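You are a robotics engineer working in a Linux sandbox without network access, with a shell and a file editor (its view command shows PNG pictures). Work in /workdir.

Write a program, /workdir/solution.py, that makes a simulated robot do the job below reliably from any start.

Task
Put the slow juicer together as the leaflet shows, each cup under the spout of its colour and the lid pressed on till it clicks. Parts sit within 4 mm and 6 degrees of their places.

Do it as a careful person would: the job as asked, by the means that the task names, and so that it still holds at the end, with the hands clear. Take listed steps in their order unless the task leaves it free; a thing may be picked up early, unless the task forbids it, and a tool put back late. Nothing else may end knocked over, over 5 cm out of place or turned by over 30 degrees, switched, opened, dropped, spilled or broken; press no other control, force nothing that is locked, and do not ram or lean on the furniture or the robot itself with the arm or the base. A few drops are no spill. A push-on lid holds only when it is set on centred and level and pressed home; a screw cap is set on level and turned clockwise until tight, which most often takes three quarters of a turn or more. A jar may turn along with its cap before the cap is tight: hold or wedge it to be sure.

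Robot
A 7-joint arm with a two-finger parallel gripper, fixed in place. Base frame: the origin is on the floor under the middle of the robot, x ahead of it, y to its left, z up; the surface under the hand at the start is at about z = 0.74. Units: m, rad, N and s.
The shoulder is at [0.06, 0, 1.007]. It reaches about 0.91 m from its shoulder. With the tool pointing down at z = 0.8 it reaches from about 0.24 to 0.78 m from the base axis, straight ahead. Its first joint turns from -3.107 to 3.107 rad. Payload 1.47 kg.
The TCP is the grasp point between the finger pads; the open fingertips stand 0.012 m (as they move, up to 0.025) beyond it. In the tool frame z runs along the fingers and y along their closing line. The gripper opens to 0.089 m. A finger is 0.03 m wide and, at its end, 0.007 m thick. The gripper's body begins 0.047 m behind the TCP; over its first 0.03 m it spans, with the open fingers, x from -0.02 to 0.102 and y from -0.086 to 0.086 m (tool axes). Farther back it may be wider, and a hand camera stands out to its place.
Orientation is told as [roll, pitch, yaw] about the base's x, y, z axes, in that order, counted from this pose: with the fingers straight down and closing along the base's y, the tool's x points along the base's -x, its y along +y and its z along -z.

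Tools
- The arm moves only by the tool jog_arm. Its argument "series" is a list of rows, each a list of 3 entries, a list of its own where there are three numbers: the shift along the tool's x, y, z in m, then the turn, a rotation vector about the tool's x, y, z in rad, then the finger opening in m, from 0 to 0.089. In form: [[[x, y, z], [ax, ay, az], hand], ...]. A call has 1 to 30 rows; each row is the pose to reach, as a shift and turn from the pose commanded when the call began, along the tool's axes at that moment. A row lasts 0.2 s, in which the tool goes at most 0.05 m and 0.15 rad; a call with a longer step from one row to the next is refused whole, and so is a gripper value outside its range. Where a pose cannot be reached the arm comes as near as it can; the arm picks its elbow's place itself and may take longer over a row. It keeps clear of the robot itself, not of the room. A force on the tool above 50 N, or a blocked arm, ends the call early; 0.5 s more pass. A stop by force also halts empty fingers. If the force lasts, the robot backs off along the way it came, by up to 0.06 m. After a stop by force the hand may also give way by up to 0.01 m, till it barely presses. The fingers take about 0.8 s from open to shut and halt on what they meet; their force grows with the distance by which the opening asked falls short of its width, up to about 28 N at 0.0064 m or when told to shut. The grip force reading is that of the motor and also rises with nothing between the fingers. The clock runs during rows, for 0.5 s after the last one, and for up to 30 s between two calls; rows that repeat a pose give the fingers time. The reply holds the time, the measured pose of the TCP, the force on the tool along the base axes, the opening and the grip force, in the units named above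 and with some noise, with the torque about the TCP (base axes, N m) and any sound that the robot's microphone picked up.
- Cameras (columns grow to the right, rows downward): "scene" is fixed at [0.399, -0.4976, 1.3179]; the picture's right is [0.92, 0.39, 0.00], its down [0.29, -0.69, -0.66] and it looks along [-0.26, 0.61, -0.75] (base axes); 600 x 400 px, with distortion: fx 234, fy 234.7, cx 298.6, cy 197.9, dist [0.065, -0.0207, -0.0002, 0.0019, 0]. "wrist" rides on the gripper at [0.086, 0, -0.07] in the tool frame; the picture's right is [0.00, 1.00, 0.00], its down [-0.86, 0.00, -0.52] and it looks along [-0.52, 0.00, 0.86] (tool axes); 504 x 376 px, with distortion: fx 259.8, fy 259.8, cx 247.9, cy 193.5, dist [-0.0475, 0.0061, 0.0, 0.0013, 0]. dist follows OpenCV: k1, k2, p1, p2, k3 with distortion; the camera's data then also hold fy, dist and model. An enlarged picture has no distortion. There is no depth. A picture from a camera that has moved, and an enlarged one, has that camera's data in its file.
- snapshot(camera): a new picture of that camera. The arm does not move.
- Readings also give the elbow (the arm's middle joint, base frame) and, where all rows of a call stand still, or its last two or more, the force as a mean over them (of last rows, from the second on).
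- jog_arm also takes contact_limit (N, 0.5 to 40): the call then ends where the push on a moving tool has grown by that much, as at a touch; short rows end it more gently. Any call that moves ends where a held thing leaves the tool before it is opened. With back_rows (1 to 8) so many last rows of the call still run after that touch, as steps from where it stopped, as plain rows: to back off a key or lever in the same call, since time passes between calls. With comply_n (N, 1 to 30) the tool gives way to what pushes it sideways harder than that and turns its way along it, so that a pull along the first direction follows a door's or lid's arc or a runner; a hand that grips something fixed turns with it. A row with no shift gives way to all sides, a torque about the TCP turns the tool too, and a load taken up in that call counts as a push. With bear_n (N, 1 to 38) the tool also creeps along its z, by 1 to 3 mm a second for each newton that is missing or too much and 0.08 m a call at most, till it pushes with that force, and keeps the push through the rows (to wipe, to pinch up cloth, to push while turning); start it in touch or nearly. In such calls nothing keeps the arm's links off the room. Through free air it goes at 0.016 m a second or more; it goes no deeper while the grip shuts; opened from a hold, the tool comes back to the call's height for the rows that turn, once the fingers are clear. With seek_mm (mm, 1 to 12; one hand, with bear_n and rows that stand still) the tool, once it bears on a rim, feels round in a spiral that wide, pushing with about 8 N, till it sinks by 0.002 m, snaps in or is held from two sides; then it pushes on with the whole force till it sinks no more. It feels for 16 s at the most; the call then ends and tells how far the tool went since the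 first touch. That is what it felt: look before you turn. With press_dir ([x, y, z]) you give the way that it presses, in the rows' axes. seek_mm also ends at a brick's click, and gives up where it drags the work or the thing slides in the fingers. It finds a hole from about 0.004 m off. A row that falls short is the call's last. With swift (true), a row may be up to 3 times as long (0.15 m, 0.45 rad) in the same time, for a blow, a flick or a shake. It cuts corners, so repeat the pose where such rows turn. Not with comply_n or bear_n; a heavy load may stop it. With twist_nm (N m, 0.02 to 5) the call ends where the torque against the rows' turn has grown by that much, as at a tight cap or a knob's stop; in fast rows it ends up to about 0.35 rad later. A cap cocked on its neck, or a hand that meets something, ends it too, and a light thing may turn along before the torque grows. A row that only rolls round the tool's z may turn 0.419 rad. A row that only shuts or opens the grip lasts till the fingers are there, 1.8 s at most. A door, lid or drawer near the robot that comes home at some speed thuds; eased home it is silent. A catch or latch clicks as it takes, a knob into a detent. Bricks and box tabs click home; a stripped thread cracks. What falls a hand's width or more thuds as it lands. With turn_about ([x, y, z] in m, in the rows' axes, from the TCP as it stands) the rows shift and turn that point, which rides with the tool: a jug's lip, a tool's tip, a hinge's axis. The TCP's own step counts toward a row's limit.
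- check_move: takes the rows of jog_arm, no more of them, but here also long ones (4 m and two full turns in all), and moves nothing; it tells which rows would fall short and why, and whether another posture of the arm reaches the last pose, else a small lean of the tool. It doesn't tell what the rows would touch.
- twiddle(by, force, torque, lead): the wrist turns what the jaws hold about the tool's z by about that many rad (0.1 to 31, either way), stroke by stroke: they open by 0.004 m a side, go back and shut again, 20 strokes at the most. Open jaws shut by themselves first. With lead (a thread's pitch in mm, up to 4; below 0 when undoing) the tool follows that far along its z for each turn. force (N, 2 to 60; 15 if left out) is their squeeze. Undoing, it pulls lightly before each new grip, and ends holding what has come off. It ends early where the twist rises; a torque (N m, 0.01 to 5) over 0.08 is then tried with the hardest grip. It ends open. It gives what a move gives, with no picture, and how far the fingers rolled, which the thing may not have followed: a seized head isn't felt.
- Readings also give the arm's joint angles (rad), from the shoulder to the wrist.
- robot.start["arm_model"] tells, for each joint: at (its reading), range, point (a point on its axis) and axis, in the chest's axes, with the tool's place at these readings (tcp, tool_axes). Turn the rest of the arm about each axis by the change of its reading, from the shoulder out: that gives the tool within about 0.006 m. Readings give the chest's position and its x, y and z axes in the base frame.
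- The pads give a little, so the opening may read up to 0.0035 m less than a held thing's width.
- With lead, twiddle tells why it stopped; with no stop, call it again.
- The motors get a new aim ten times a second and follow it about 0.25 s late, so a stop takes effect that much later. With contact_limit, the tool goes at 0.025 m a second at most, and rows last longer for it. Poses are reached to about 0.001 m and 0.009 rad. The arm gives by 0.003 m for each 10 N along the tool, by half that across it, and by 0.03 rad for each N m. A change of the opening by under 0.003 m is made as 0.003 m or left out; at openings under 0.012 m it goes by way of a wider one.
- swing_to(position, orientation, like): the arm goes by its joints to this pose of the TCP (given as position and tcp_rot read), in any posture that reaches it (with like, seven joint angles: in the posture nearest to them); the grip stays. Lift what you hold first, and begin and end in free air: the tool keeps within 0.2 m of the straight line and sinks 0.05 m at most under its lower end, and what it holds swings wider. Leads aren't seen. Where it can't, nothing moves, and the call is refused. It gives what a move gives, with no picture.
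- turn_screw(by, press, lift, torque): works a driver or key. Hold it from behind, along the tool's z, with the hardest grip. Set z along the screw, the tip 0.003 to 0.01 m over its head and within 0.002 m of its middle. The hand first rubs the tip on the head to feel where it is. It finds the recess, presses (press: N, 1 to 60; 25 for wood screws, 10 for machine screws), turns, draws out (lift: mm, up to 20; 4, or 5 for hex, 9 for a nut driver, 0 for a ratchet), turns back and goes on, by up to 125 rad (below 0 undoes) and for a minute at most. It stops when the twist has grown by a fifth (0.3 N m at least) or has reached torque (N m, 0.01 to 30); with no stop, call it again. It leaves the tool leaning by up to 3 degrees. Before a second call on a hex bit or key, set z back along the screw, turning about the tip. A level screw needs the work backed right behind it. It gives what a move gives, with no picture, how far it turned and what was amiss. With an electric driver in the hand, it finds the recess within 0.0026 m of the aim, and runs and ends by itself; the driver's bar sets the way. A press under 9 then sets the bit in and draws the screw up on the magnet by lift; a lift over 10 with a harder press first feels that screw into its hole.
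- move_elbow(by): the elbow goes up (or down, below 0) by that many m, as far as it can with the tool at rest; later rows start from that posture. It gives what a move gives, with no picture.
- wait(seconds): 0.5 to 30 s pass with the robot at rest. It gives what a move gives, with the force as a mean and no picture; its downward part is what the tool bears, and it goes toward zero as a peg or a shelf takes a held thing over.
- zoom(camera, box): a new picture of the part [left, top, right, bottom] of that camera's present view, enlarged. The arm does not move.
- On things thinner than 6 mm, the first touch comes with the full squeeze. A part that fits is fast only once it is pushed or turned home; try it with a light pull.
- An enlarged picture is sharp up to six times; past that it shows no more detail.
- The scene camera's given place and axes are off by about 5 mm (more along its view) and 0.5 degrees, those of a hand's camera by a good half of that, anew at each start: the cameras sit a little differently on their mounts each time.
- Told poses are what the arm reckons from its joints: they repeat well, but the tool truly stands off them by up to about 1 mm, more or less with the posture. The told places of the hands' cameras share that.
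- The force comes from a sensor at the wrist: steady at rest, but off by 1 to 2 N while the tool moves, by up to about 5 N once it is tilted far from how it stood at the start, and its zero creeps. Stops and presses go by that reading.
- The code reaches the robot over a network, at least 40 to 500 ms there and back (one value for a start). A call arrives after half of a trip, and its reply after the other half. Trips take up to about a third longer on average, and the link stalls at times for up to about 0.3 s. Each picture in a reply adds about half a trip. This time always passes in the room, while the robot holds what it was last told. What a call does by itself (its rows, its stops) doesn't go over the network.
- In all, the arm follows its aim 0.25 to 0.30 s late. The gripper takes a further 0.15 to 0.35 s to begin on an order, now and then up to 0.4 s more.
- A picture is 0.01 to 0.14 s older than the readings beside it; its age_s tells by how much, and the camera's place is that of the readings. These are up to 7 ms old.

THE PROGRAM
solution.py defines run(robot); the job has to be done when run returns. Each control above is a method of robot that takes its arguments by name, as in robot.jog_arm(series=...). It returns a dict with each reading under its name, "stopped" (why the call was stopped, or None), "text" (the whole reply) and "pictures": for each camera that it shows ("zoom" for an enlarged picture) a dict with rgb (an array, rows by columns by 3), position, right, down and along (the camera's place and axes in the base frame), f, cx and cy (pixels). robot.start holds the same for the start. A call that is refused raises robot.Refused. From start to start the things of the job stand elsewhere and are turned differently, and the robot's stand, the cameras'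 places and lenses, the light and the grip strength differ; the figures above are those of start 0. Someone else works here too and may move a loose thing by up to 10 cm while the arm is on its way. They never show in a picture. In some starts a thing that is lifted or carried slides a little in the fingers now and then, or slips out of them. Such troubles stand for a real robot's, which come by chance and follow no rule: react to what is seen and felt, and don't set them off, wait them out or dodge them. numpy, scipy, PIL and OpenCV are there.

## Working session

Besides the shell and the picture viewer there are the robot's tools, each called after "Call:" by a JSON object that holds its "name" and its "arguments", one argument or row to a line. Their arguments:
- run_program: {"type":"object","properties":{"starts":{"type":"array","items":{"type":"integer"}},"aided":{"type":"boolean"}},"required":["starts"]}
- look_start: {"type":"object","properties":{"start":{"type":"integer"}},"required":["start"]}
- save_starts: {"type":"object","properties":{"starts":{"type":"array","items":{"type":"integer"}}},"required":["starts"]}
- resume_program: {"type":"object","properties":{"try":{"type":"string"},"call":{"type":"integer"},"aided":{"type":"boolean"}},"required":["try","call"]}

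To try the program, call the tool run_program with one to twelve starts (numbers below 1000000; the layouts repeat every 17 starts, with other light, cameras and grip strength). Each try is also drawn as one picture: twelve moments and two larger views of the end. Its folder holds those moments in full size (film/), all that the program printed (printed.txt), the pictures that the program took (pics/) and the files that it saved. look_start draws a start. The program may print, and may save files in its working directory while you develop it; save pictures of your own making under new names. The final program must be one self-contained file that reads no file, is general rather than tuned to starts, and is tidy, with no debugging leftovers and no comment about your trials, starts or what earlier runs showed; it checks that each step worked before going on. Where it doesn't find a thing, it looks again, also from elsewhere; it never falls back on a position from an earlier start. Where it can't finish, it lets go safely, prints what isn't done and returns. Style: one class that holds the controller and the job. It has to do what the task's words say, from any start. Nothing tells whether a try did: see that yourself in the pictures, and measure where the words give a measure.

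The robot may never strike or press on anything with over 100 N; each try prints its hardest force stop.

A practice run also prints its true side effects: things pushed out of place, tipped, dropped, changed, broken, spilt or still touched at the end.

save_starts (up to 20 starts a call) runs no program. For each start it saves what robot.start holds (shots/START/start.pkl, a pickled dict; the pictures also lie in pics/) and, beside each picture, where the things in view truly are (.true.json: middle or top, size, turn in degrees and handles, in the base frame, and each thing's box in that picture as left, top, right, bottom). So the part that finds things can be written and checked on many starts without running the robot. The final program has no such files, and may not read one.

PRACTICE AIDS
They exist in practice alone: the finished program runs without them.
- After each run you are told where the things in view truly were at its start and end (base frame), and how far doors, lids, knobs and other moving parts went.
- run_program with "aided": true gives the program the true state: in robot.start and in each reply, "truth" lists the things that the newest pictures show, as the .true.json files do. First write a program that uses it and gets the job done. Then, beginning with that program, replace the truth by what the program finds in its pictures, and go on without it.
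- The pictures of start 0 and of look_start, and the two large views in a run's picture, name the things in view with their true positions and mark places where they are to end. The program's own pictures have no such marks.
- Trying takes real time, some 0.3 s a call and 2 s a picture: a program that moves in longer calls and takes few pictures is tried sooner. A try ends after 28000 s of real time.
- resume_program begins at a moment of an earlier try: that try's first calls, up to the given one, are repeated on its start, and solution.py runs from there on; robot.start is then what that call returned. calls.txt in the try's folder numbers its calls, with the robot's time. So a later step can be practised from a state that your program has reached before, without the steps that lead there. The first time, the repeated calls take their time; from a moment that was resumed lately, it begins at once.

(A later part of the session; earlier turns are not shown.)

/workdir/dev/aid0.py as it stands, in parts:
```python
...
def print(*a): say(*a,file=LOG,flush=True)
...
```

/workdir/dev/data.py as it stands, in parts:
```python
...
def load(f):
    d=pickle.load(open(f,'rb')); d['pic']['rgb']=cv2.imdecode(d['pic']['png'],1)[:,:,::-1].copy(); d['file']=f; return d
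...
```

Call:
{"name": "run_program", "arguments": {
  "starts": [156,157,158,159,160,161,162,163,164,165,166,167],
  "aided": false
}}

```text
start 156: the program ran to its end; ended at 566 s after 327 calls; force stops 0; side effects: none; picture: runs/033_start156/film.png
truly, at the start (base frame, m): juicer motor base middle [0.389, 0.385, 0.823], turned -170.0 degrees; juice cup middle [0.449, 0.163, 0.792], turned -45.0 degrees; pulp cup middle [0.141, 0.484, 0.792], turned -134.0 degrees; juicing bowl middle [0.181, 0.591, 0.774], turned -45.0 degrees; wiper cage middle [0.027, 0.615, 0.779], turned -45.0 degrees; strainer basket middle [0.549, 0.235, 0.786], turned -45.0 degrees; auger middle [0.522, 0.102, 0.79], turned -45.0 degrees; pusher middle [0.6, -0.002, 0.789], turned -66.0 degrees; feed chute lid middle [0.654, 0.114, 0.807], turned -45.0 degrees; grey drying tray middle [0.122, 0.589, 0.746], turned -45.0 degrees
truly, at the end (base frame, m): juicer motor base middle [0.389, 0.385, 0.823], turned -170.0 degrees; juice cup middle [0.288, 0.368, 0.799], turned 55.0 degrees; pulp cup middle [0.488, 0.402, 0.799], turned -154.0 degrees; juicing bowl middle [0.389, 0.385, 0.904], turned -171.0 degrees; wiper cage middle [0.39, 0.385, 0.913], turned -111.0 degrees; strainer basket middle [0.389, 0.385, 0.92], turned -15.0 degrees; auger middle [0.389, 0.385, 0.928], turned 13.0 degrees; pusher middle [0.388, 0.385, 1.026], turned -3.0 degrees; feed chute lid middle [0.389, 0.385, 0.985], turned -7.0 degrees

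start 157: the program ran to its end; ended at 497 s after 305 calls; force stops 0; side effects: none; picture: runs/033_start157/film.png
truly, at the start (base frame, m): juicer motor base middle [0.438, 0.391, 0.823], turned -50.0 degrees; juice cup middle [0.528, 0.175, 0.792], turned -48.0 degrees; pulp cup middle [0.185, 0.488, 0.792], turned 32.0 degrees; juicing bowl middle [0.252, 0.591, 0.774], turned -45.0 degrees; wiper cage middle [0.098, 0.615, 0.779], turned -45.0 degrees; strainer basket middle [0.632, 0.242, 0.786], turned -48.0 degrees; auger middle [0.598, 0.11, 0.79], turned -48.0 degrees; pusher middle [0.436, 0.211, 0.784], turned -139.0 degrees; feed chute lid middle [0.73, 0.115, 0.807], turned -48.0 degrees; white drying tray middle [0.652, 0.142, 0.746], turned -48.0 degrees
truly, at the end (base frame, m): juicer motor base middle [0.438, 0.391, 0.823], turned -50.0 degrees; juice cup middle [0.503, 0.313, 0.799], turned -166.0 degrees; pulp cup middle [0.373, 0.468, 0.799], turned 112.0 degrees; juicing bowl middle [0.437, 0.391, 0.904], turned -50.0 degrees; wiper cage middle [0.438, 0.391, 0.913], turned -111.0 degrees; strainer basket middle [0.438, 0.39, 0.92], turned -27.0 degrees; auger middle [0.438, 0.39, 0.928], turned -50.0 degrees; pusher middle [0.437, 0.391, 1.026], turned -109.0 degrees; feed chute lid middle [0.437, 0.391, 0.985], turned -7.0 degrees

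start 158: the program ran to its end; ended at 597 s after 305 calls; force stops 0; side effects: none; picture: runs/033_start158/film.png
truly, at the start (base frame, m): juicer motor base middle [0.598, 0.174, 0.823], turned -92.0 degrees; juice cup middle [0.492, -0.033, 0.792], turned -93.0 degrees; pulp cup middle [0.467, 0.278, 0.787], turned 136.0 degrees; juicing bowl middle [0.596, 0.44, 0.774], turned -90.0 degrees; wiper cage middle [0.504, 0.566, 0.779], turned -90.0 degrees; strainer basket middle [0.613, -0.059, 0.786], turned -93.0 degrees; auger middle [0.496, -0.128, 0.79], turned -93.0 degrees; pusher middle [0.461, -0.255, 0.789], turned -114.0 degrees; feed chute lid middle [0.594, -0.218, 0.807], turned -93.0 degrees; grey drying tray middle [0.553, 0.48, 0.746], turned -90.0 degrees
truly, at the end (base frame, m): juicer motor base middle [0.598, 0.174, 0.823], turned -92.0 degrees; juice cup middle [0.594, 0.073, 0.799], turned 145.0 degrees; pulp cup middle [0.599, 0.276, 0.799], turned 134.0 degrees; juicing bowl middle [0.598, 0.175, 0.904], turned -92.0 degrees; wiper cage middle [0.597, 0.174, 0.913], turned -91.0 degrees; strainer basket middle [0.597, 0.174, 0.92], turned -64.0 degrees; auger middle [0.597, 0.174, 0.928], turned -32.0 degrees; pusher middle [0.597, 0.175, 1.026], turned -76.0 degrees; feed chute lid middle [0.598, 0.175, 0.985], turned -55.0 degrees

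start 159: the program ran to its end; ended at 513 s after 315 calls; force stops 0; side effects: none; picture: runs/033_start159/film.png
truly, at the start (base frame, m): juicer motor base middle [0.51, 0.383, 0.823], turned -122.0 degrees; juice cup middle [0.567, 0.215, 0.792], turned -47.0 degrees; pulp cup middle [0.301, 0.416, 0.787], turned 23.0 degrees; juicing bowl middle [0.287, 0.626, 0.774], turned -45.0 degrees; wiper cage middle [0.133, 0.651, 0.779], turned -45.0 degrees; strainer basket middle [0.685, 0.293, 0.786], turned 16.0 degrees; auger middle [0.637, 0.15, 0.79], turned -47.0 degrees; pusher middle [0.717, 0.041, 0.789], turned 39.0 degrees; feed chute lid middle [0.769, 0.157, 0.807], turned -47.0 degrees
truly, at the end (base frame, m): juicer motor base middle [0.51, 0.383, 0.823], turned -122.0 degrees; juice cup middle [0.456, 0.296, 0.799], turned -99.0 degrees; pulp cup middle [0.562, 0.469, 0.799], turned 11.0 degrees; juicing bowl middle [0.51, 0.383, 0.904], turned -122.0 degrees; wiper cage middle [0.508, 0.383, 0.913], turned -63.0 degrees; strainer basket middle [0.51, 0.383, 0.92], turned 17.0 degrees; auger middle [0.509, 0.383, 0.928], turned -2.0 degrees; pusher middle [0.509, 0.382, 1.026], turned 57.0 degrees; feed chute lid middle [0.51, 0.383, 0.985], turned -30.0 degrees

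start 160: the program ran to its end; ended at 548 s after 313 calls; force stops 0; side effects: none; picture: runs/033_start160/film.png
truly, at the start (base frame, m): juicer motor base middle [0.356, 0.303, 0.823], turned 113.0 degrees; juice cup middle [0.504, 0.132, 0.792], turned -42.0 degrees; pulp cup middle [0.176, 0.431, 0.792], turned -45.0 degrees; juicing bowl middle [0.216, 0.556, 0.774], turned -45.0 degrees; wiper cage middle [0.062, 0.58, 0.779], turned -45.0 degrees; strainer basket middle [0.6, 0.21, 0.786], turned -42.0 degrees; auger middle [0.58, 0.075, 0.79], turned -42.0 degrees; pusher middle [0.655, -0.023, 0.789], turned 3.0 degrees; feed chute lid middle [0.711, 0.095, 0.807], turned -42.0 degrees
truly, at the end (base frame, m): juicer motor base middle [0.356, 0.303, 0.823], turned 113.0 degrees; juice cup middle [0.315, 0.398, 0.799], turned 44.0 degrees; pulp cup middle [0.395, 0.209, 0.799], turned -152.0 degrees; juicing bowl middle [0.355, 0.304, 0.904], turned 112.0 degrees; wiper cage middle [0.355, 0.304, 0.913], turned -66.0 degrees; strainer basket middle [0.356, 0.303, 0.92], turned -19.0 degrees; auger middle [0.356, 0.303, 0.928], turned -4.0 degrees; pusher middle [0.355, 0.303, 1.026], turned 53.0 degrees; feed chute lid middle [0.355, 0.304, 0.985], turned -9.0 degrees

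start 161: the program ran to its end; ended at 220 s after 125 calls; force stops 0; side effects: sj juice is still touched; picture: runs/033_start161/film.png
truly, at the start (base frame, m): juicer motor base middle [0.548, 0.16, 0.823], turned -90.0 degrees; juice cup middle [0.417, 0.031, 0.787], turned 87.0 degrees; pulp cup middle [0.405, 0.292, 0.787], turned 50.0 degrees; juicing bowl middle [0.546, 0.44, 0.774], turned -90.0 degrees; wiper cage middle [0.454, 0.566, 0.779], turned -90.0 degrees; strainer basket middle [0.553, -0.087, 0.786], turned -173.0 degrees; auger middle [0.455, -0.163, 0.79], turned -91.0 degrees; pusher middle [0.438, -0.263, 0.789], turned -91.0 degrees; feed chute lid middle [0.556, -0.248, 0.807], turned -91.0 degrees; white drying tray middle [0.517, -0.176, 0.746], turned -91.0 degrees
truly, at the end (base frame, m): juicer motor base middle [0.548, 0.16, 0.823], turned -90.0 degrees; juice cup middle [0.195, 0.001, 0.098], turned 142.0 degrees; pulp cup middle [0.405, 0.292, 0.787], turned 50.0 degrees; juicing bowl middle [0.546, 0.44, 0.774], turned -90.0 degrees; wiper cage middle [0.454, 0.566, 0.779], turned -90.0 degrees; strainer basket middle [0.553, -0.087, 0.786], turned -173.0 degrees; auger middle [0.455, -0.163, 0.79], turned -91.0 degrees; pusher middle [0.438, -0.263, 0.789], turned -91.0 degrees; feed chute lid middle [0.556, -0.248, 0.807], turned -91.0 degrees
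Stopped: the juice cup was not found. Not done: juice cup, pulp cup, bowl, cage, strainer, auger, lid, pusher

start 162: the program ran to its end; ended at 595 s after 315 calls; force stops 0; side effects: none; picture: runs/033_start162/film.png
truly, at the start (base frame, m): juicer motor base middle [0.421, 0.453, 0.823], turned 41.0 degrees; juice cup middle [0.435, 0.26, 0.787], turned -91.0 degrees; pulp cup middle [0.211, 0.537, 0.792], turned -45.0 degrees; juicing bowl middle [0.252, 0.662, 0.774], turned -45.0 degrees; wiper cage middle [0.098, 0.686, 0.779], turned -45.0 degrees; strainer basket middle [0.631, 0.294, 0.786], turned -45.0 degrees; auger middle [0.603, 0.161, 0.79], turned -45.0 degrees; pusher middle [0.663, 0.078, 0.789], turned -45.0 degrees; feed chute lid middle [0.735, 0.172, 0.807], turned -45.0 degrees
truly, at the end (base frame, m): juicer motor base middle [0.421, 0.453, 0.823], turned 41.0 degrees; juice cup middle [0.497, 0.521, 0.799], turned -71.0 degrees; pulp cup middle [0.344, 0.385, 0.799], turned 126.0 degrees; juicing bowl middle [0.421, 0.454, 0.904], turned 41.0 degrees; wiper cage middle [0.421, 0.452, 0.913], turned -77.0 degrees; strainer basket middle [0.421, 0.453, 0.92], turned -13.0 degrees; auger middle [0.421, 0.453, 0.928], turned -18.0 degrees; pusher middle [0.42, 0.454, 1.026], turned -34.0 degrees; feed chute lid middle [0.421, 0.454, 0.985], turned -3.0 degrees

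start 163: the program ran to its end; ended at 489 s after 290 calls; force stops 0; side effects: none; picture: runs/033_start163/film.png
truly, at the start (base frame, m): juicer motor base middle [0.32, 0.54, 0.823], turned 48.0 degrees; juice cup middle [0.339, 0.329, 0.787], turned -157.0 degrees; pulp cup middle [0.086, 0.594, 0.792], turned -115.0 degrees; juicing bowl middle [0.157, 0.703, 0.774], turned -49.0 degrees; wiper cage middle [0.005, 0.738, 0.779], turned -49.0 degrees; strainer basket middle [0.514, 0.342, 0.786], turned -45.0 degrees; auger middle [0.478, 0.24, 0.79], turned 35.0 degrees; pusher middle [0.547, 0.125, 0.789], turned -45.0 degrees; feed chute lid middle [0.619, 0.22, 0.807], turned -45.0 degrees
truly, at the end (base frame, m): juicer motor base middle [0.32, 0.54, 0.823], turned 48.0 degrees; juice cup middle [0.388, 0.616, 0.799], turned -171.0 degrees; pulp cup middle [0.251, 0.465, 0.799], turned 53.0 degrees; juicing bowl middle [0.319, 0.54, 0.904], turned 48.0 degrees; wiper cage middle [0.32, 0.54, 0.913], turned -16.0 degrees; strainer basket middle [0.319, 0.54, 0.92], turned -17.0 degrees; auger middle [0.32, 0.54, 0.928], turned 110.0 degrees; pusher middle [0.318, 0.541, 1.026], turned 33.0 degrees; feed chute lid middle [0.319, 0.54, 0.985], turned 4.0 degrees

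start 164: the program ran to its end; ended at 503 s after 288 calls; force stops 0; side effects: none; picture: runs/033_start164/film.png
truly, at the start (base frame, m): juicer motor base middle [0.336, 0.436, 0.823], turned -47.0 degrees; juice cup middle [0.431, 0.223, 0.792], turned 161.0 degrees; pulp cup middle [0.148, 0.399, 0.787], turned 76.0 degrees; juicing bowl middle [0.146, 0.626, 0.774], turned -45.0 degrees; wiper cage middle [-0.008, 0.651, 0.779], turned -45.0 degrees; strainer basket middle [0.511, 0.286, 0.786], turned -47.0 degrees; auger middle [0.478, 0.153, 0.79], turned -47.0 degrees; pusher middle [0.534, 0.068, 0.789], turned -47.0 degrees; feed chute lid middle [0.61, 0.16, 0.807], turned -47.0 degrees; white drying tray middle [0.532, 0.186, 0.746], turned -47.0 degrees
truly, at the end (base frame, m): juicer motor base middle [0.336, 0.436, 0.823], turned -47.0 degrees; juice cup middle [0.404, 0.362, 0.799], turned 53.0 degrees; pulp cup middle [0.266, 0.511, 0.799], turned 110.0 degrees; juicing bowl middle [0.335, 0.436, 0.904], turned -47.0 degrees; wiper cage middle [0.335, 0.435, 0.913], turned -107.0 degrees; strainer basket middle [0.336, 0.436, 0.92], turned -25.0 degrees; auger middle [0.335, 0.436, 0.928], turned -48.0 degrees; pusher middle [0.336, 0.437, 1.026], turned 5.0 degrees; feed chute lid middle [0.335, 0.436, 0.985], turned -5.0 degrees

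start 165: the program ran to its end; ended at 545 s after 334 calls; force stops 0; side effects: none; picture: runs/033_start165/film.png
truly, at the start (base frame, m): juicer motor base middle [0.327, 0.42, 0.823], turned -128.0 degrees; juice cup middle [0.46, 0.223, 0.792], turned -58.0 degrees; pulp cup middle [0.086, 0.55, 0.792], turned -68.0 degrees; juicing bowl middle [0.162, 0.651, 0.774], turned -41.0 degrees; wiper cage middle [0.007, 0.665, 0.779], turned -41.0 degrees; strainer basket middle [0.548, 0.285, 0.786], turned 31.0 degrees; auger middle [0.517, 0.147, 0.79], turned -58.0 degrees; pusher middle [0.558, 0.053, 0.789], turned -58.0 degrees; feed chute lid middle [0.649, 0.129, 0.807], turned -58.0 degrees; white drying tray middle [0.577, 0.169, 0.746], turned -58.0 degrees
truly, at the end (base frame, m): juicer motor base middle [0.327, 0.42, 0.823], turned -128.0 degrees; juice cup middle [0.264, 0.34, 0.799], turned 89.0 degrees; pulp cup middle [0.389, 0.5, 0.799], turned -74.0 degrees; juicing bowl middle [0.327, 0.42, 0.904], turned -128.0 degrees; wiper cage middle [0.326, 0.42, 0.913], turned -70.0 degrees; strainer basket middle [0.327, 0.42, 0.92], turned 54.0 degrees; auger middle [0.327, 0.42, 0.928], turned -8.0 degrees; pusher middle [0.326, 0.421, 1.026], turned -10.0 degrees; feed chute lid middle [0.327, 0.42, 0.985], turned -6.0 degrees

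start 166: the program ran to its end; ended at 592 s after 288 calls; force stops 0; side effects: none; picture: runs/033_start166/film.png
truly, at the start (base frame, m): juicer motor base middle [0.42, 0.406, 0.823], turned 65.0 degrees; juice cup middle [0.476, 0.185, 0.792], turned -138.0 degrees; pulp cup middle [0.159, 0.499, 0.792], turned -52.0 degrees; juicing bowl middle [0.214, 0.618, 0.774], turned -52.0 degrees; wiper cage middle [0.064, 0.661, 0.779], turned -52.0 degrees; strainer basket middle [0.6, 0.289, 0.786], turned 6.0 degrees; auger middle [0.556, 0.14, 0.79], turned -43.0 degrees; pusher middle [0.619, 0.059, 0.789], turned -43.0 degrees; feed chute lid middle [0.688, 0.156, 0.807], turned -43.0 degrees; white drying tray middle [0.608, 0.176, 0.746], turned -43.0 degrees
truly, at the end (base frame, m): juicer motor base middle [0.42, 0.406, 0.823], turned 65.0 degrees; juice cup middle [0.462, 0.498, 0.799], turned -103.0 degrees; pulp cup middle [0.377, 0.313, 0.799], turned 133.0 degrees; juicing bowl middle [0.42, 0.405, 0.904], turned 65.0 degrees; wiper cage middle [0.42, 0.406, 0.913], turned -116.0 degrees; strainer basket middle [0.42, 0.406, 0.92], turned 29.0 degrees; auger middle [0.42, 0.406, 0.928], turned 6.0 degrees; pusher middle [0.42, 0.405, 1.026], turned -9.0 degrees; feed chute lid middle [0.42, 0.405, 0.985], turned -8.0 degrees

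start 167: the program ran to its end; ended at 544 s after 311 calls; force stops 0; side effects: none; picture: runs/033_start167/film.png
truly, at the start (base frame, m): juicer motor base middle [0.328, 0.334, 0.823], turned 129.0 degrees; juice cup middle [0.465, 0.18, 0.792], turned -123.0 degrees; pulp cup middle [0.103, 0.489, 0.792], turned -90.0 degrees; juicing bowl middle [0.18, 0.587, 0.774], turned -47.0 degrees; wiper cage middle [0.026, 0.616, 0.779], turned -47.0 degrees; strainer basket middle [0.558, 0.237, 0.786], turned -43.0 degrees; auger middle [0.534, 0.103, 0.79], turned -43.0 degrees; pusher middle [0.597, 0.022, 0.789], turned -43.0 degrees; feed chute lid middle [0.666, 0.119, 0.807], turned -43.0 degrees; white drying tray middle [0.586, 0.139, 0.746], turned -43.0 degrees
truly, at the end (base frame, m): juicer motor base middle [0.328, 0.334, 0.823], turned 129.0 degrees; juice cup middle [0.263, 0.413, 0.799], turned 4.0 degrees; pulp cup middle [0.391, 0.254, 0.799], turned 179.0 degrees; juicing bowl middle [0.328, 0.334, 0.904], turned 129.0 degrees; wiper cage middle [0.328, 0.334, 0.913], turned -111.0 degrees; strainer basket middle [0.328, 0.334, 0.92], turned -16.0 degrees; auger middle [0.328, 0.334, 0.928], turned 11.0 degrees; pusher middle [0.328, 0.335, 1.026], turned 6.0 degrees; feed chute lid middle [0.328, 0.334, 0.985], turned -5.0 degrees
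```

```bash
cd /workdir; cmp solution.py dev/final.py && echo same; ls runs | tail -14; ls runs/033_start161 runs/033_start161/film; cat runs/033_start161/printed.txt | head; sed -n 1,60p runs/033_start161/calls.txt | cut -c1-220
```

```text
same
032_start154
032_start155
033_start156
033_start157
033_start158
033_start159
033_start160
033_start161
033_start162
033_start163
033_start164
033_start165
033_start166
033_start167
runs/033_start161:
calls.txt
film
film.png
pics
printed.txt
solution.py

runs/033_start161/film:
00_0s.png
01_11s.png
02_31s.png
03_60s.png
04_75s.png
05_88s.png
06_117s.png
07_131s.png
08_153s.png
09_175s.png
10_202s.png
11_220s.png
Stopped: the juice cup was not found. Not done: juice cup, pulp cup, bowl, cage, strainer, auger, lid, pusher
1 3.9 s swing_to
2 5.0 s jog_arm
3 5.1 s zoom
4 7.5 s swing_to
5 9.4 s jog_arm
6 9.5 s zoom
7 11.2 s swing_to
8 12.3 s jog_arm
9 12.4 s zoom
10 14.0 s swing_to
11 15.1 s jog_arm
12 15.2 s zoom
13 23.0 s swing_to
14 24.1 s jog_arm
15 24.2 s zoom
16 26.4 s swing_to
17 27.5 s jog_arm
18 27.6 s zoom
19 30.6 s swing_to
20 31.7 s jog_arm
21 31.8 s zoom
22 34.7 s swing_to
23 35.7 s jog_arm
24 35.9 s zoom
25 60.5 s swing_to
26 62.2 s jog_arm
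27 62.3 s zoom
28 65.1 s jog_arm
29 68.8 s jog_arm
30 68.9 s zoom
31 70.5 s jog_arm
32 72.5 s jog_arm
33 73.5 s jog_arm
34 73.7 s zoom
35 74.9 s jog_arm
36 77.0 s jog_arm
37 77.2 s zoom
38 78.5 s jog_arm
39 79.7 s jog_arm
40 81.4 s jog_arm
41 82.7 s jog_arm
42 83.8 s jog_arm
43 86.1 s swing_to
44 88.0 s jog_arm
45 88.1 s zoom
46 89.5 s swing_to
47 90.6 s jog_arm
48 90.8 s zoom
49 92.0 s swing_to
50 93.1 s jog_arm
51 93.2 s zoom
52 116.7 s swing_to
53 118.6 s jog_arm
54 118.7 s zoom
55 120.2 s swing_to
56 121.2 s jog_arm
57 121.4 s zoom
58 122.8 s swing_to
59 123.9 s jog_arm
60 124.0 s zoom
```

View /workdir/runs/033_start161/film.png

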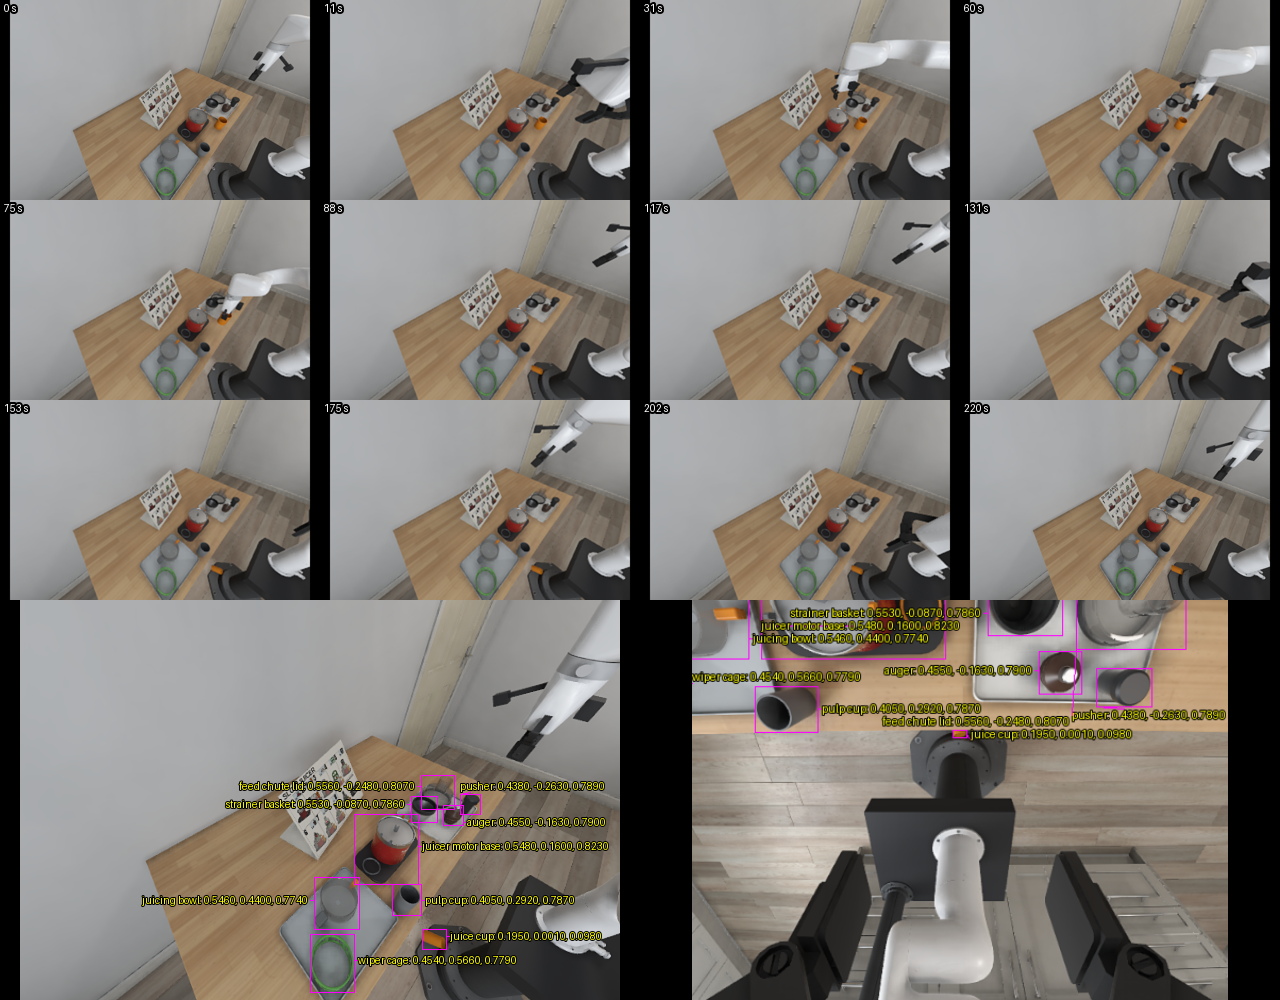

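```bash
cd /workdir; ls runs/033_start161/pics | head -50; python - <<'E'
import cv2,glob,numpy as np,json
fs=sorted(glob.glob('runs/033_start161/pics/*.png'))
print(len(fs))
for f in fs[:20]:
    j=json.load(open(f[:-4]+'.json')) if glob.glob(f[:-4]+'.json') else {}
    print(f, cv2.imread(f).shape, j.get('position'))
E
```

```text
000_scene.json
000_scene.png
000_wrist.json
000_wrist.png
003_zoom.json
003_zoom.png
007_zoom.json
007_zoom.png
011_zoom.json
011_zoom.png
014_zoom.json
014_zoom.png
018_zoom.json
018_zoom.png
021_zoom.json
021_zoom.png
025_zoom.json
025_zoom.png
029_zoom.json
029_zoom.png
033_zoom.json
033_zoom.png
037_zoom.json
037_zoom.png
041_zoom.json
041_zoom.png
045_zoom.json
045_zoom.png
055_zoom.json
055_zoom.png
058_zoom.json
058_zoom.png
062_zoom.json
062_zoom.png
066_zoom.json
066_zoom.png
069_zoom.json
069_zoom.png
073_zoom.json
073_zoom.png
076_zoom.json
076_zoom.png
079_zoom.json
079_zoom.png
083_zoom.json
083_zoom.png
087_zoom.json
087_zoom.png
090_zoom.json
090_zoom.png
41
runs/033_start161/pics/000_scene.png (400, 600, 3) [0.4018, 0.6483, 1.4788]
runs/033_start161/pics/000_wrist.png (376, 504, 3) [0.3436, -0.1441, 1.187]
runs/033_start161/pics/003_zoom.png (376, 504, 3) [0.5143, -0.2124, 1.3501]
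runs/033_start161/pics/007_zoom.png (376, 504, 3) [0.5548, 0.0894, 1.3508]
runs/033_start161/pics/011_zoom.png (376, 504, 3) [0.4169, 0.354, 1.3504]
runs/033_start161/pics/014_zoom.png (376, 504, 3) [0.1495, 0.4945, 1.3494]
runs/033_start161/pics/018_zoom.png (376, 504, 3) [0.4697, 0.2164, 1.1089]
runs/033_start161/pics/021_zoom.png (376, 504, 3) [0.5472, 0.158, 1.1285]
runs/033_start161/pics/025_zoom.png (376, 504, 3) [0.6517, 0.1014, 1.0984]
runs/033_start161/pics/029_zoom.png (376, 504, 3) [0.5316, 0.124, 1.1246]
runs/033_start161/pics/033_zoom.png (376, 504, 3) [0.5155, 0.0294, 0.9693]
runs/033_start161/pics/037_zoom.png (376, 504, 3) [0.5162, 0.0302, 0.8856]
runs/033_start161/pics/041_zoom.png (376, 504, 3) [0.5172, 0.0297, 0.9505]
runs/033_start161/pics/045_zoom.png (376, 504, 3) [0.5453, -0.0081, 0.9511]
runs/033_start161/pics/055_zoom.png (376, 504, 3) [0.4232, -0.0854, 1.3511]
runs/033_start161/pics/058_zoom.png (376, 504, 3) [0.4324, 0.0258, 1.3501]
runs/033_start161/pics/062_zoom.png (376, 504, 3) [0.4085, 0.1339, 1.3507]
runs/033_start161/pics/066_zoom.png (376, 504, 3) [0.4969, -0.051, 1.3505]
runs/033_start161/pics/069_zoom.png (376, 504, 3) [0.4922, 0.0813, 1.3508]
runs/033_start161/pics/073_zoom.png (376, 504, 3) [0.4492, 0.2057, 1.3505]
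```

```bash
cd /workdir; python - <<'E'
import cv2,numpy as np
ims=[cv2.imread(f'runs/033_start161/pics/{n}_zoom.png') for n in ('033','037','041','045','055','058')]
m=np.vstack([np.hstack(ims[:3]),np.hstack(ims[3:])]); cv2.imwrite('dev/a.png',cv2.resize(m,None,fx=.8,fy=.8,interpolation=cv2.INTER_AREA))
E
```

```text
(no output)
```

View /workdir/dev/a.png

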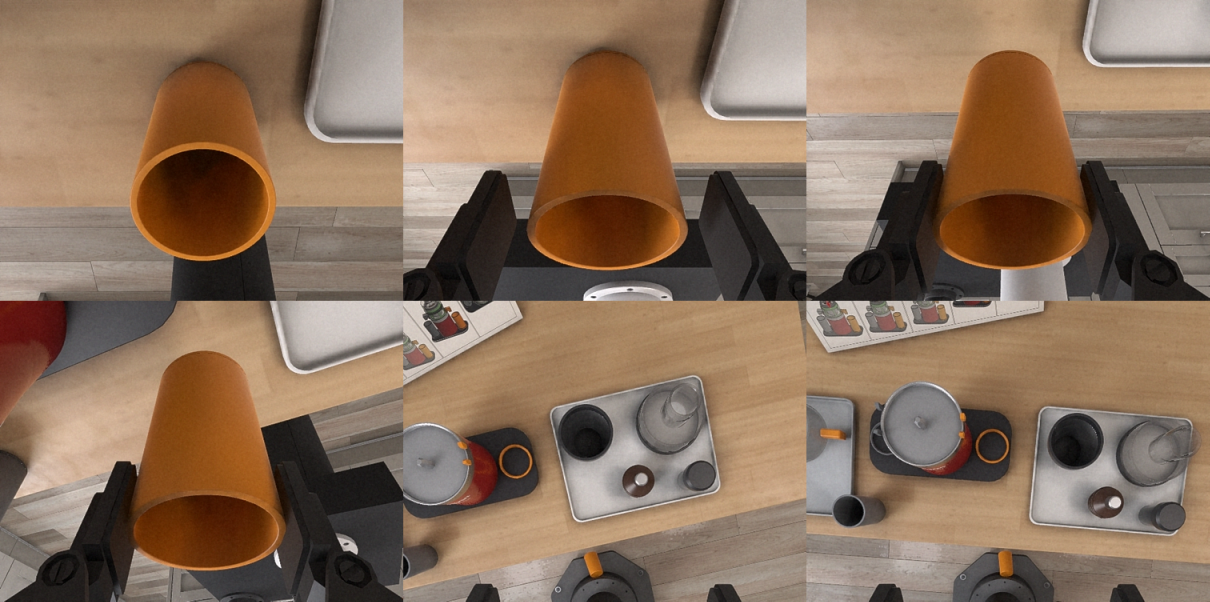

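```bash
cd /workdir; cat > dev/chk.py <<'E'
"""usage: chk.py < lines 'start bx by byaw | juice x y z | pulp x y z | bowl x y z yaw | cage x y z yaw | strainer x y z | auger x y z yaw | pusher x y z | lid x y z'"""
import sys, numpy as np
ZS=dict(juice=.799,pulp=.799,bowl=.904,cage=.913,strainer=.920,auger=.928,pusher=1.026,lid=.985)
for l in sys.stdin:
    if not l.strip(): continue
    g=[list(map(float,p.split())) for p in l.split('|')]; s,bx,by,yaw=g[0]; u=np.array([np.cos(np.radians(yaw)),np.sin(np.radians(yaw))]); out=[];worst=0;wy=0
    for (n,z),p in zip(ZS.items(),g[1:]):
        t=np.array([bx,by])+u*dict(juice=.102,pulp=-.102).get(n,0); e=np.linalg.norm([*(p[:2]-t),p[2]-z])*1e3; worst=max(worst,e); o=f'{n[:3]} {e:.1f}'
        if len(p)>3:
            m=360 if n=='bowl' else 60; d=(p[3]-yaw+m/2)%m-m/2; o+=f'/{d:+.0f}'; wy=max(wy,abs(d))
        out.append(o)
    print(int(s),'OK ' if worst<4 and wy<6 and g[-1][2]<.9865 else 'BAD',f'worst {worst:.1f} mm {wy:.0f} deg |',' '.join(out))
E
python dev/chk.py <<'E'
156 .389 .385 -170|.288 .368 .799|.488 .402 .799|.389 .385 .904 -171|.39 .385 .913 -111|.389 .385 .92|.389 .385 .928 13|.388 .385 1.026|.389 .385 .985
157 .438 .391 -50|.503 .313 .799|.373 .468 .799|.437 .391 .904 -50|.438 .391 .913 -111|.438 .39 .92|.438 .39 .928 -50|.437 .391 1.026|.437 .391 .985
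158 .598 .174 -92|.594 .073 .799|.599 .276 .799|.598 .175 .904 -92|.597 .174 .913 -91|.597 .174 .92|.597 .174 .928 -32|.597 .175 1.026|.598 .175 .985
159 .51 .383 -122|.456 .296 .799|.562 .469 .799|.51 .383 .904 -122|.508 .383 .913 -63|.51 .383 .92|.509 .383 .928 -2|.509 .382 1.026|.51 .383 .985
160 .356 .303 113|.315 .398 .799|.395 .209 .799|.355 .304 .904 112|.355 .304 .913 -66|.356 .303 .92|.356 .303 .928 -4|.355 .303 1.026|.355 .304 .985
162 .421 .453 41|.497 .521 .799|.344 .385 .799|.421 .454 .904 41|.421 .452 .913 -77|.421 .453 .92|.421 .453 .928 -18|.42 .454 1.026|.421 .454 .985
163 .32 .54 48|.388 .616 .799|.251 .465 .799|.319 .54 .904 48|.32 .54 .913 -16|.319 .54 .92|.32 .54 .928 110|.318 .541 1.026|.319 .54 .985
164 .336 .436 -47|.404 .362 .799|.266 .511 .799|.335 .436 .904 -47|.335 .435 .913 -107|.336 .436 .92|.335 .436 .928 -48|.336 .437 1.026|.335 .436 .985
165 .327 .42 -128|.264 .34 .799|.389 .5 .799|.327 .42 .904 -128|.326 .42 .913 -70|.327 .42 .92|.327 .42 .928 -8|.326 .421 1.026|.327 .42 .985
166 .42 .406 65|.462 .498 .799|.377 .313 .799|.42 .405 .904 65|.42 .406 .913 -116|.42 .406 .92|.42 .406 .928 6|.42 .405 1.026|.42 .405 .985
167 .328 .334 129|.263 .413 .799|.391 .254 .799|.328 .334 .904 129|.328 .334 .913 -111|.328 .334 .92|.328 .334 .928 11|.328 .335 1.026|.328 .334 .985
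E
cat dev/slips.py; python dev/slips.py 0 | cut -c1-230 | tail -60
```

```text
156 OK  worst 1.6 mm 3 deg | jui 0.9 pul 1.6 bow 0.0/-1 cag 1.0/-1 str 0.0 aug 0.0/+3 pus 1.0 lid 0.0
157 OK  worst 1.3 mm 1 deg | jui 0.6 pul 1.3 bow 1.0/+0 cag 0.0/-1 str 1.0 aug 1.0/+0 pus 1.0 lid 1.0
158 OK  worst 2.6 mm 1 deg | jui 1.0 pul 2.6 bow 1.0/+0 cag 1.0/+1 str 1.0 aug 1.0/+0 pus 1.4 lid 1.0
159 OK  worst 2.1 mm 1 deg | jui 0.5 pul 2.1 bow 0.0/+0 cag 2.0/-1 str 0.0 aug 1.0/+0 pus 1.4 lid 0.0
160 OK  worst 1.6 mm 3 deg | jui 1.6 pul 0.9 bow 1.4/-1 cag 1.4/+1 str 0.0 aug 0.0/+3 pus 1.0 lid 1.4
162 OK  worst 1.5 mm 2 deg | jui 1.5 pul 1.1 bow 1.0/+0 cag 1.0/+2 str 0.0 aug 0.0/+1 pus 1.4 lid 1.0
163 OK  worst 2.2 mm 4 deg | jui 0.3 pul 1.1 bow 1.0/+0 cag 0.0/-4 str 1.0 aug 0.0/+2 pus 2.2 lid 1.0
164 OK  worst 1.7 mm 1 deg | jui 1.7 pul 0.6 bow 1.0/+0 cag 1.4/+0 str 0.0 aug 1.0/-1 pus 1.0 lid 1.0
165 OK  worst 1.4 mm 2 deg | jui 0.4 pul 0.9 bow 0.0/+0 cag 1.0/-2 str 0.0 aug 0.0/+0 pus 1.4 lid 0.0
166 OK  worst 1.2 mm 1 deg | jui 1.2 pul 0.6 bow 1.0/+0 cag 0.0/-1 str 0.0 aug 0.0/+1 pus 1.0 lid 1.0
167 OK  worst 1.4 mm 2 deg | jui 0.9 pul 1.4 bow 0.0/+0 cag 0.0/+0 str 0.0 aug 0.0/+2 pus 1.0 lid 0.0
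import re,glob,numpy as np,sys
for d in sorted(glob.glob('/workdir/runs/0*'),key=lambda x:(x.split('/')[-1][:3],int(re.findall(r'start(\d+)',x)[0]))):
    if d.split('/')[-1][:3]<sys.argv[1]: continue
    try: L=open(d+'/log.txt').read().split('\n')
    except: continue
    name=None; t0=None; path=[]; inj=False
    for i,l in enumerate(L):
        if l.startswith('plan'): name=' '.join(l.split()[1:-4])
        m=re.search(r'#(\d+) (\w+) (\d+) (\{.*\})? ?t ([\d.]+) (\[.*?\]) (\[.*?\]) F (\[.*?\]) T (\[.*?\]) g ([\d.]+) ([\d.]+)',l)
        if not m: continue
        p=np.array(eval(m[6])); t=float(m[5]); gf=float(m[11])
        if 'left the' in l and path:
            path.append(p); P=np.array(path); dist=np.linalg.norm(np.diff(P,axis=0),axis=1)
            after=next((x for x in L[i:] if x.startswith('search')),''); tt=re.search(r'ttilt (\d+)',after)
            print(d.split('/')[-1],name,'call',m[1],f'legs {np.round(dist,2).tolist()} total {dist.sum():.2f} up {p[2]-P[0,2]:.3f} dt {t-t0:.1f} gap {m[10]} tilt after',tt and tt[1],'thud' if 'thud' in l else '')
            path=[]
        elif gf>8 and float(m[10])>.002:
            if not path: t0=t
            path.append(p)
        else: path=[]
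021_start103 auger call 157 legs [0.04, 0.15, 0.17] total 0.36 up 0.214 dt 8.8 gap 0.0176 tilt after 84 thud
023_start117 juice cup call 36 legs [0.08, 0.11, 0.1, 0.03] total 0.33 up 0.183 dt 10.1 gap 0.0524 tilt after 89 thud
023_start117 juice cup call 88 legs [0.08, 0.06, 0.06, 0.1] total 0.31 up 0.183 dt 12.9 gap 0.0524 tilt after 89 thud
023_start118 auger call 192 legs [0.04, 0.11, 0.18] total 0.32 up 0.216 dt 7.5 gap 0.0181 tilt after 0 thud
024_start119 cage call 122 legs [0.04, 0.16] total 0.19 up 0.036 dt 4.4 gap 0.0 tilt after 0 
024_start119 pusher call 272 legs [0.04] total 0.04 up 0.036 dt 1.8 gap 0.0467 tilt after 0 
024_start123 pulp cup call 268 legs [0.17] total 0.17 up 0.167 dt 3.2 gap 0.0532 tilt after 89 thud
024_start129 auger call 181 legs [0.04, 0.14] total 0.18 up 0.037 dt 4.8 gap 0.018 tilt after 15 
025_start132 juice cup call 65 legs [0.11, 0.12, 0.08, 0.25, 0.08, 0.03] total 0.66 up 0.075 dt 17.6 gap 0.0528 tilt after 89 
025_start133 pulp cup call 65 legs [0.04, 0.07, 0.15, 0.35, 0.08, 0.07] total 0.75 up 0.030 dt 20.5 gap 0.0524 tilt after 95 
025_start133 pulp cup call 365 legs [0.11] total 0.11 up 0.112 dt 2.5 gap 0.0529 tilt after 89 thud
026_start132 pulp cup call 469 legs [0.08] total 0.08 up 0.084 dt 1.8 gap 0.0517 tilt after 0 
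026_start132 pusher call 723 legs [0.04, 0.23] total 0.27 up 0.036 dt 5.3 gap 0.0476 tilt after 0 
026_start136 pulp cup call 473 legs [0.1] total 0.10 up 0.101 dt 2.2 gap 0.0531 tilt after 89 
026_start138 auger call 154 legs [0.04, 0.14] total 0.18 up 0.039 dt 4.4 gap 0.0151 tilt after 0 
027_start133 pulp cup call 56 legs [0.04] total 0.04 up 0.036 dt 1.5 gap 0.0517 tilt after 0 
027_start133 cage call 138 legs [0.04, 0.2] total 0.24 up 0.039 dt 5.0 gap 0.0 tilt after 5 
028_start133 cage call 142 legs [0.05, 0.01, 0.02] total 0.09 up 0.074 dt 5.1 gap 0.0 tilt after 0 
028_start133 pusher call 356 legs [0.06, 0.01, 0.03, 0.03] total 0.13 up 0.092 dt 9.7 gap 0.0473 tilt after 85 
031_start142 auger call 152 legs [0.04, 0.09] total 0.13 up 0.036 dt 4.0 gap 0.0171 tilt after 0 
031_start142 pusher call 285 legs [0.04, 0.21, 0.13] total 0.37 up 0.163 dt 9.3 gap 0.048 tilt after 85 thud
032_start144 pulp cup call 93 legs [0.06, 0.0, 0.01, 0.04, 0.05, 0.13] total 0.28 up 0.117 dt 12.8 gap 0.0528 tilt after 96 thud
032_start145 cage call 114 legs [0.04] total 0.04 up 0.036 dt 1.6 gap 0.0 tilt after 0 
032_start146 pulp cup call 67 legs [0.04, 0.0, 0.0, 0.09, 0.0, 0.04] total 0.16 up 0.040 dt 11.8 gap 0.0528 tilt after 89 
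032_start146 cage call 207 legs [0.04, 0.0, 0.0, 0.17, 0.18, 0.09] total 0.47 up 0.216 dt 13.3 gap 0.0 tilt after 90 thud
032_start148 pusher call 276 legs [0.04, 0.0, 0.0, 0.06] total 0.10 up 0.036 dt 7.0 gap 0.0484 tilt after 98 
032_start149 bowl call 90 legs [0.1, 0.0, 0.0, 0.09] total 0.19 up 0.097 dt 7.1 gap 0.0 tilt after 4 
032_start149 lid call 234 legs [0.1] total 0.10 up 0.096 dt 2.1 gap 0.0464 tilt after 0 
032_start149 pusher call 312 legs [0.04, 0.0, 0.0, 0.09] total 0.14 up 0.038 dt 6.3 gap 0.0475 tilt after 0 
032_start150 cage call 146 legs [0.03, 0.0, 0.0, 0.21] total 0.25 up 0.039 dt 7.6 gap 0.0 tilt after 7 
032_start150 auger call 237 legs [0.03, 0.0, 0.0, 0.11, 0.17] total 0.33 up 0.213 dt 9.1 gap 0.0179 tilt after 0 thud
```

```bash
cd /workdir; python - <<'E'
import cv2,glob,numpy as np
ims=[]
for s in range(156,168):
    f=cv2.imread(f'runs/033_start{s}/film.png'); im=cv2.resize(f[600:1000,20:620],(420,280),interpolation=cv2.INTER_AREA)
    last=sorted(glob.glob(f'runs/033_start{s}/film/*.png'))[-1]; im=cv2.resize(cv2.imread(last),(450,300),interpolation=cv2.INTER_AREA)
    cv2.putText(im,str(s),(5,20),0,.7,(0,255,255),2); ims.append(im)
cv2.imwrite('dev/a.png',np.vstack([np.hstack(ims[i:i+3]) for i in range(0,12,3)]))
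E
```

```text
(no output)
```

View /workdir/dev/a.png

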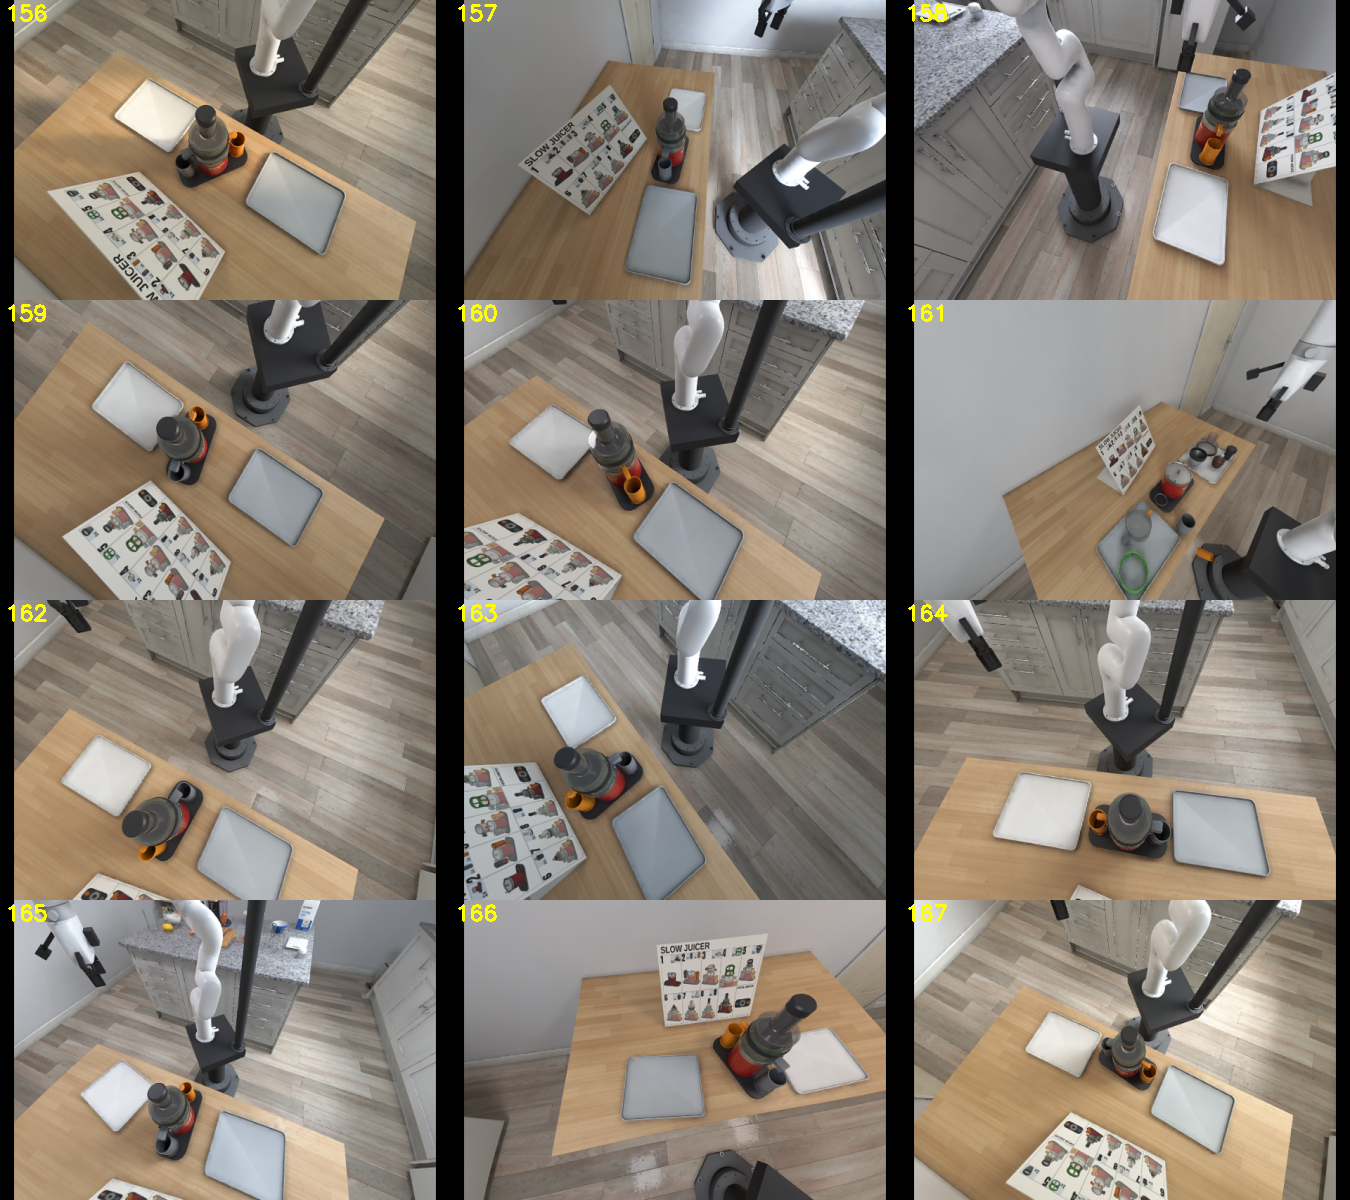

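```bash
cd /workdir; cat > dev/srch.py <<'E'
"""Find mid-job searches in unaided tries, and show the three pictures before each."""
import sys,glob,json,re,cv2,numpy as np
rows=[]
for d in sorted(glob.glob(f'/workdir/runs/{sys.argv[1]}_*')):
    fs=sorted(glob.glob(d+'/pics/*_zoom.png'),key=lambda f:int(re.findall(r'(\d+)_zoom',f)[0]))
    high=[json.load(open(f[:-4]+'.json'))['position'][2]>1.32 for f in fs]
    s=''.join('H' if h else '.' for h in high); print(d[-8:],len(fs),s)
    for m in re.finditer('H+',s):
        if m.start()>0 and m.end()<len(s) or m.start()>0 and len(m[0])>6:
            ims=[cv2.resize(cv2.imread(f),(252,188),interpolation=cv2.INTER_AREA) for f in fs[m.start()-3:m.start()]+[fs[m.start()+1],fs[m.end()-2]]]
            cv2.putText(ims[0],f'{d[-3:]} pic {m.start()}',(3,18),0,.6,(0,255,255),2); rows.append(np.hstack(ims))
if rows: cv2.imwrite('/workdir/dev/a.png',np.vstack(rows))
print(len(rows),'searches')
E
python dev/srch.py 033
```

```text
start156 90 HHHH..................................................................HHHHHH........HHHHHH
start157 84 HHHH....HHHHHH................................................................HHHHHH
start158 86 HHHH..............................HHHHHH........................................HHHHHH
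start159 86 HHHH..............................................HHHHHH........................HHHHHH
start160 86 HHHH......HHHHHH................................................................HHHHHH
start161 39 HHHH........HHHHHHHHHHHHHHHHHHHHHHHHHHH
start162 86 HHHH......................................................HHHHHH................HHHHHH
start163 78 HHHH....................................................................HHHHHH
start164 78 HHHH....................................................................HHHHHH
start165 93 HHHHHHHHHH...............HHHHHH........................................................HHHHHH
start166 78 HHHH....................................................................HHHHHH
start167 86 HHHH......................HHHHHH................................................HHHHHH
9 searches
```

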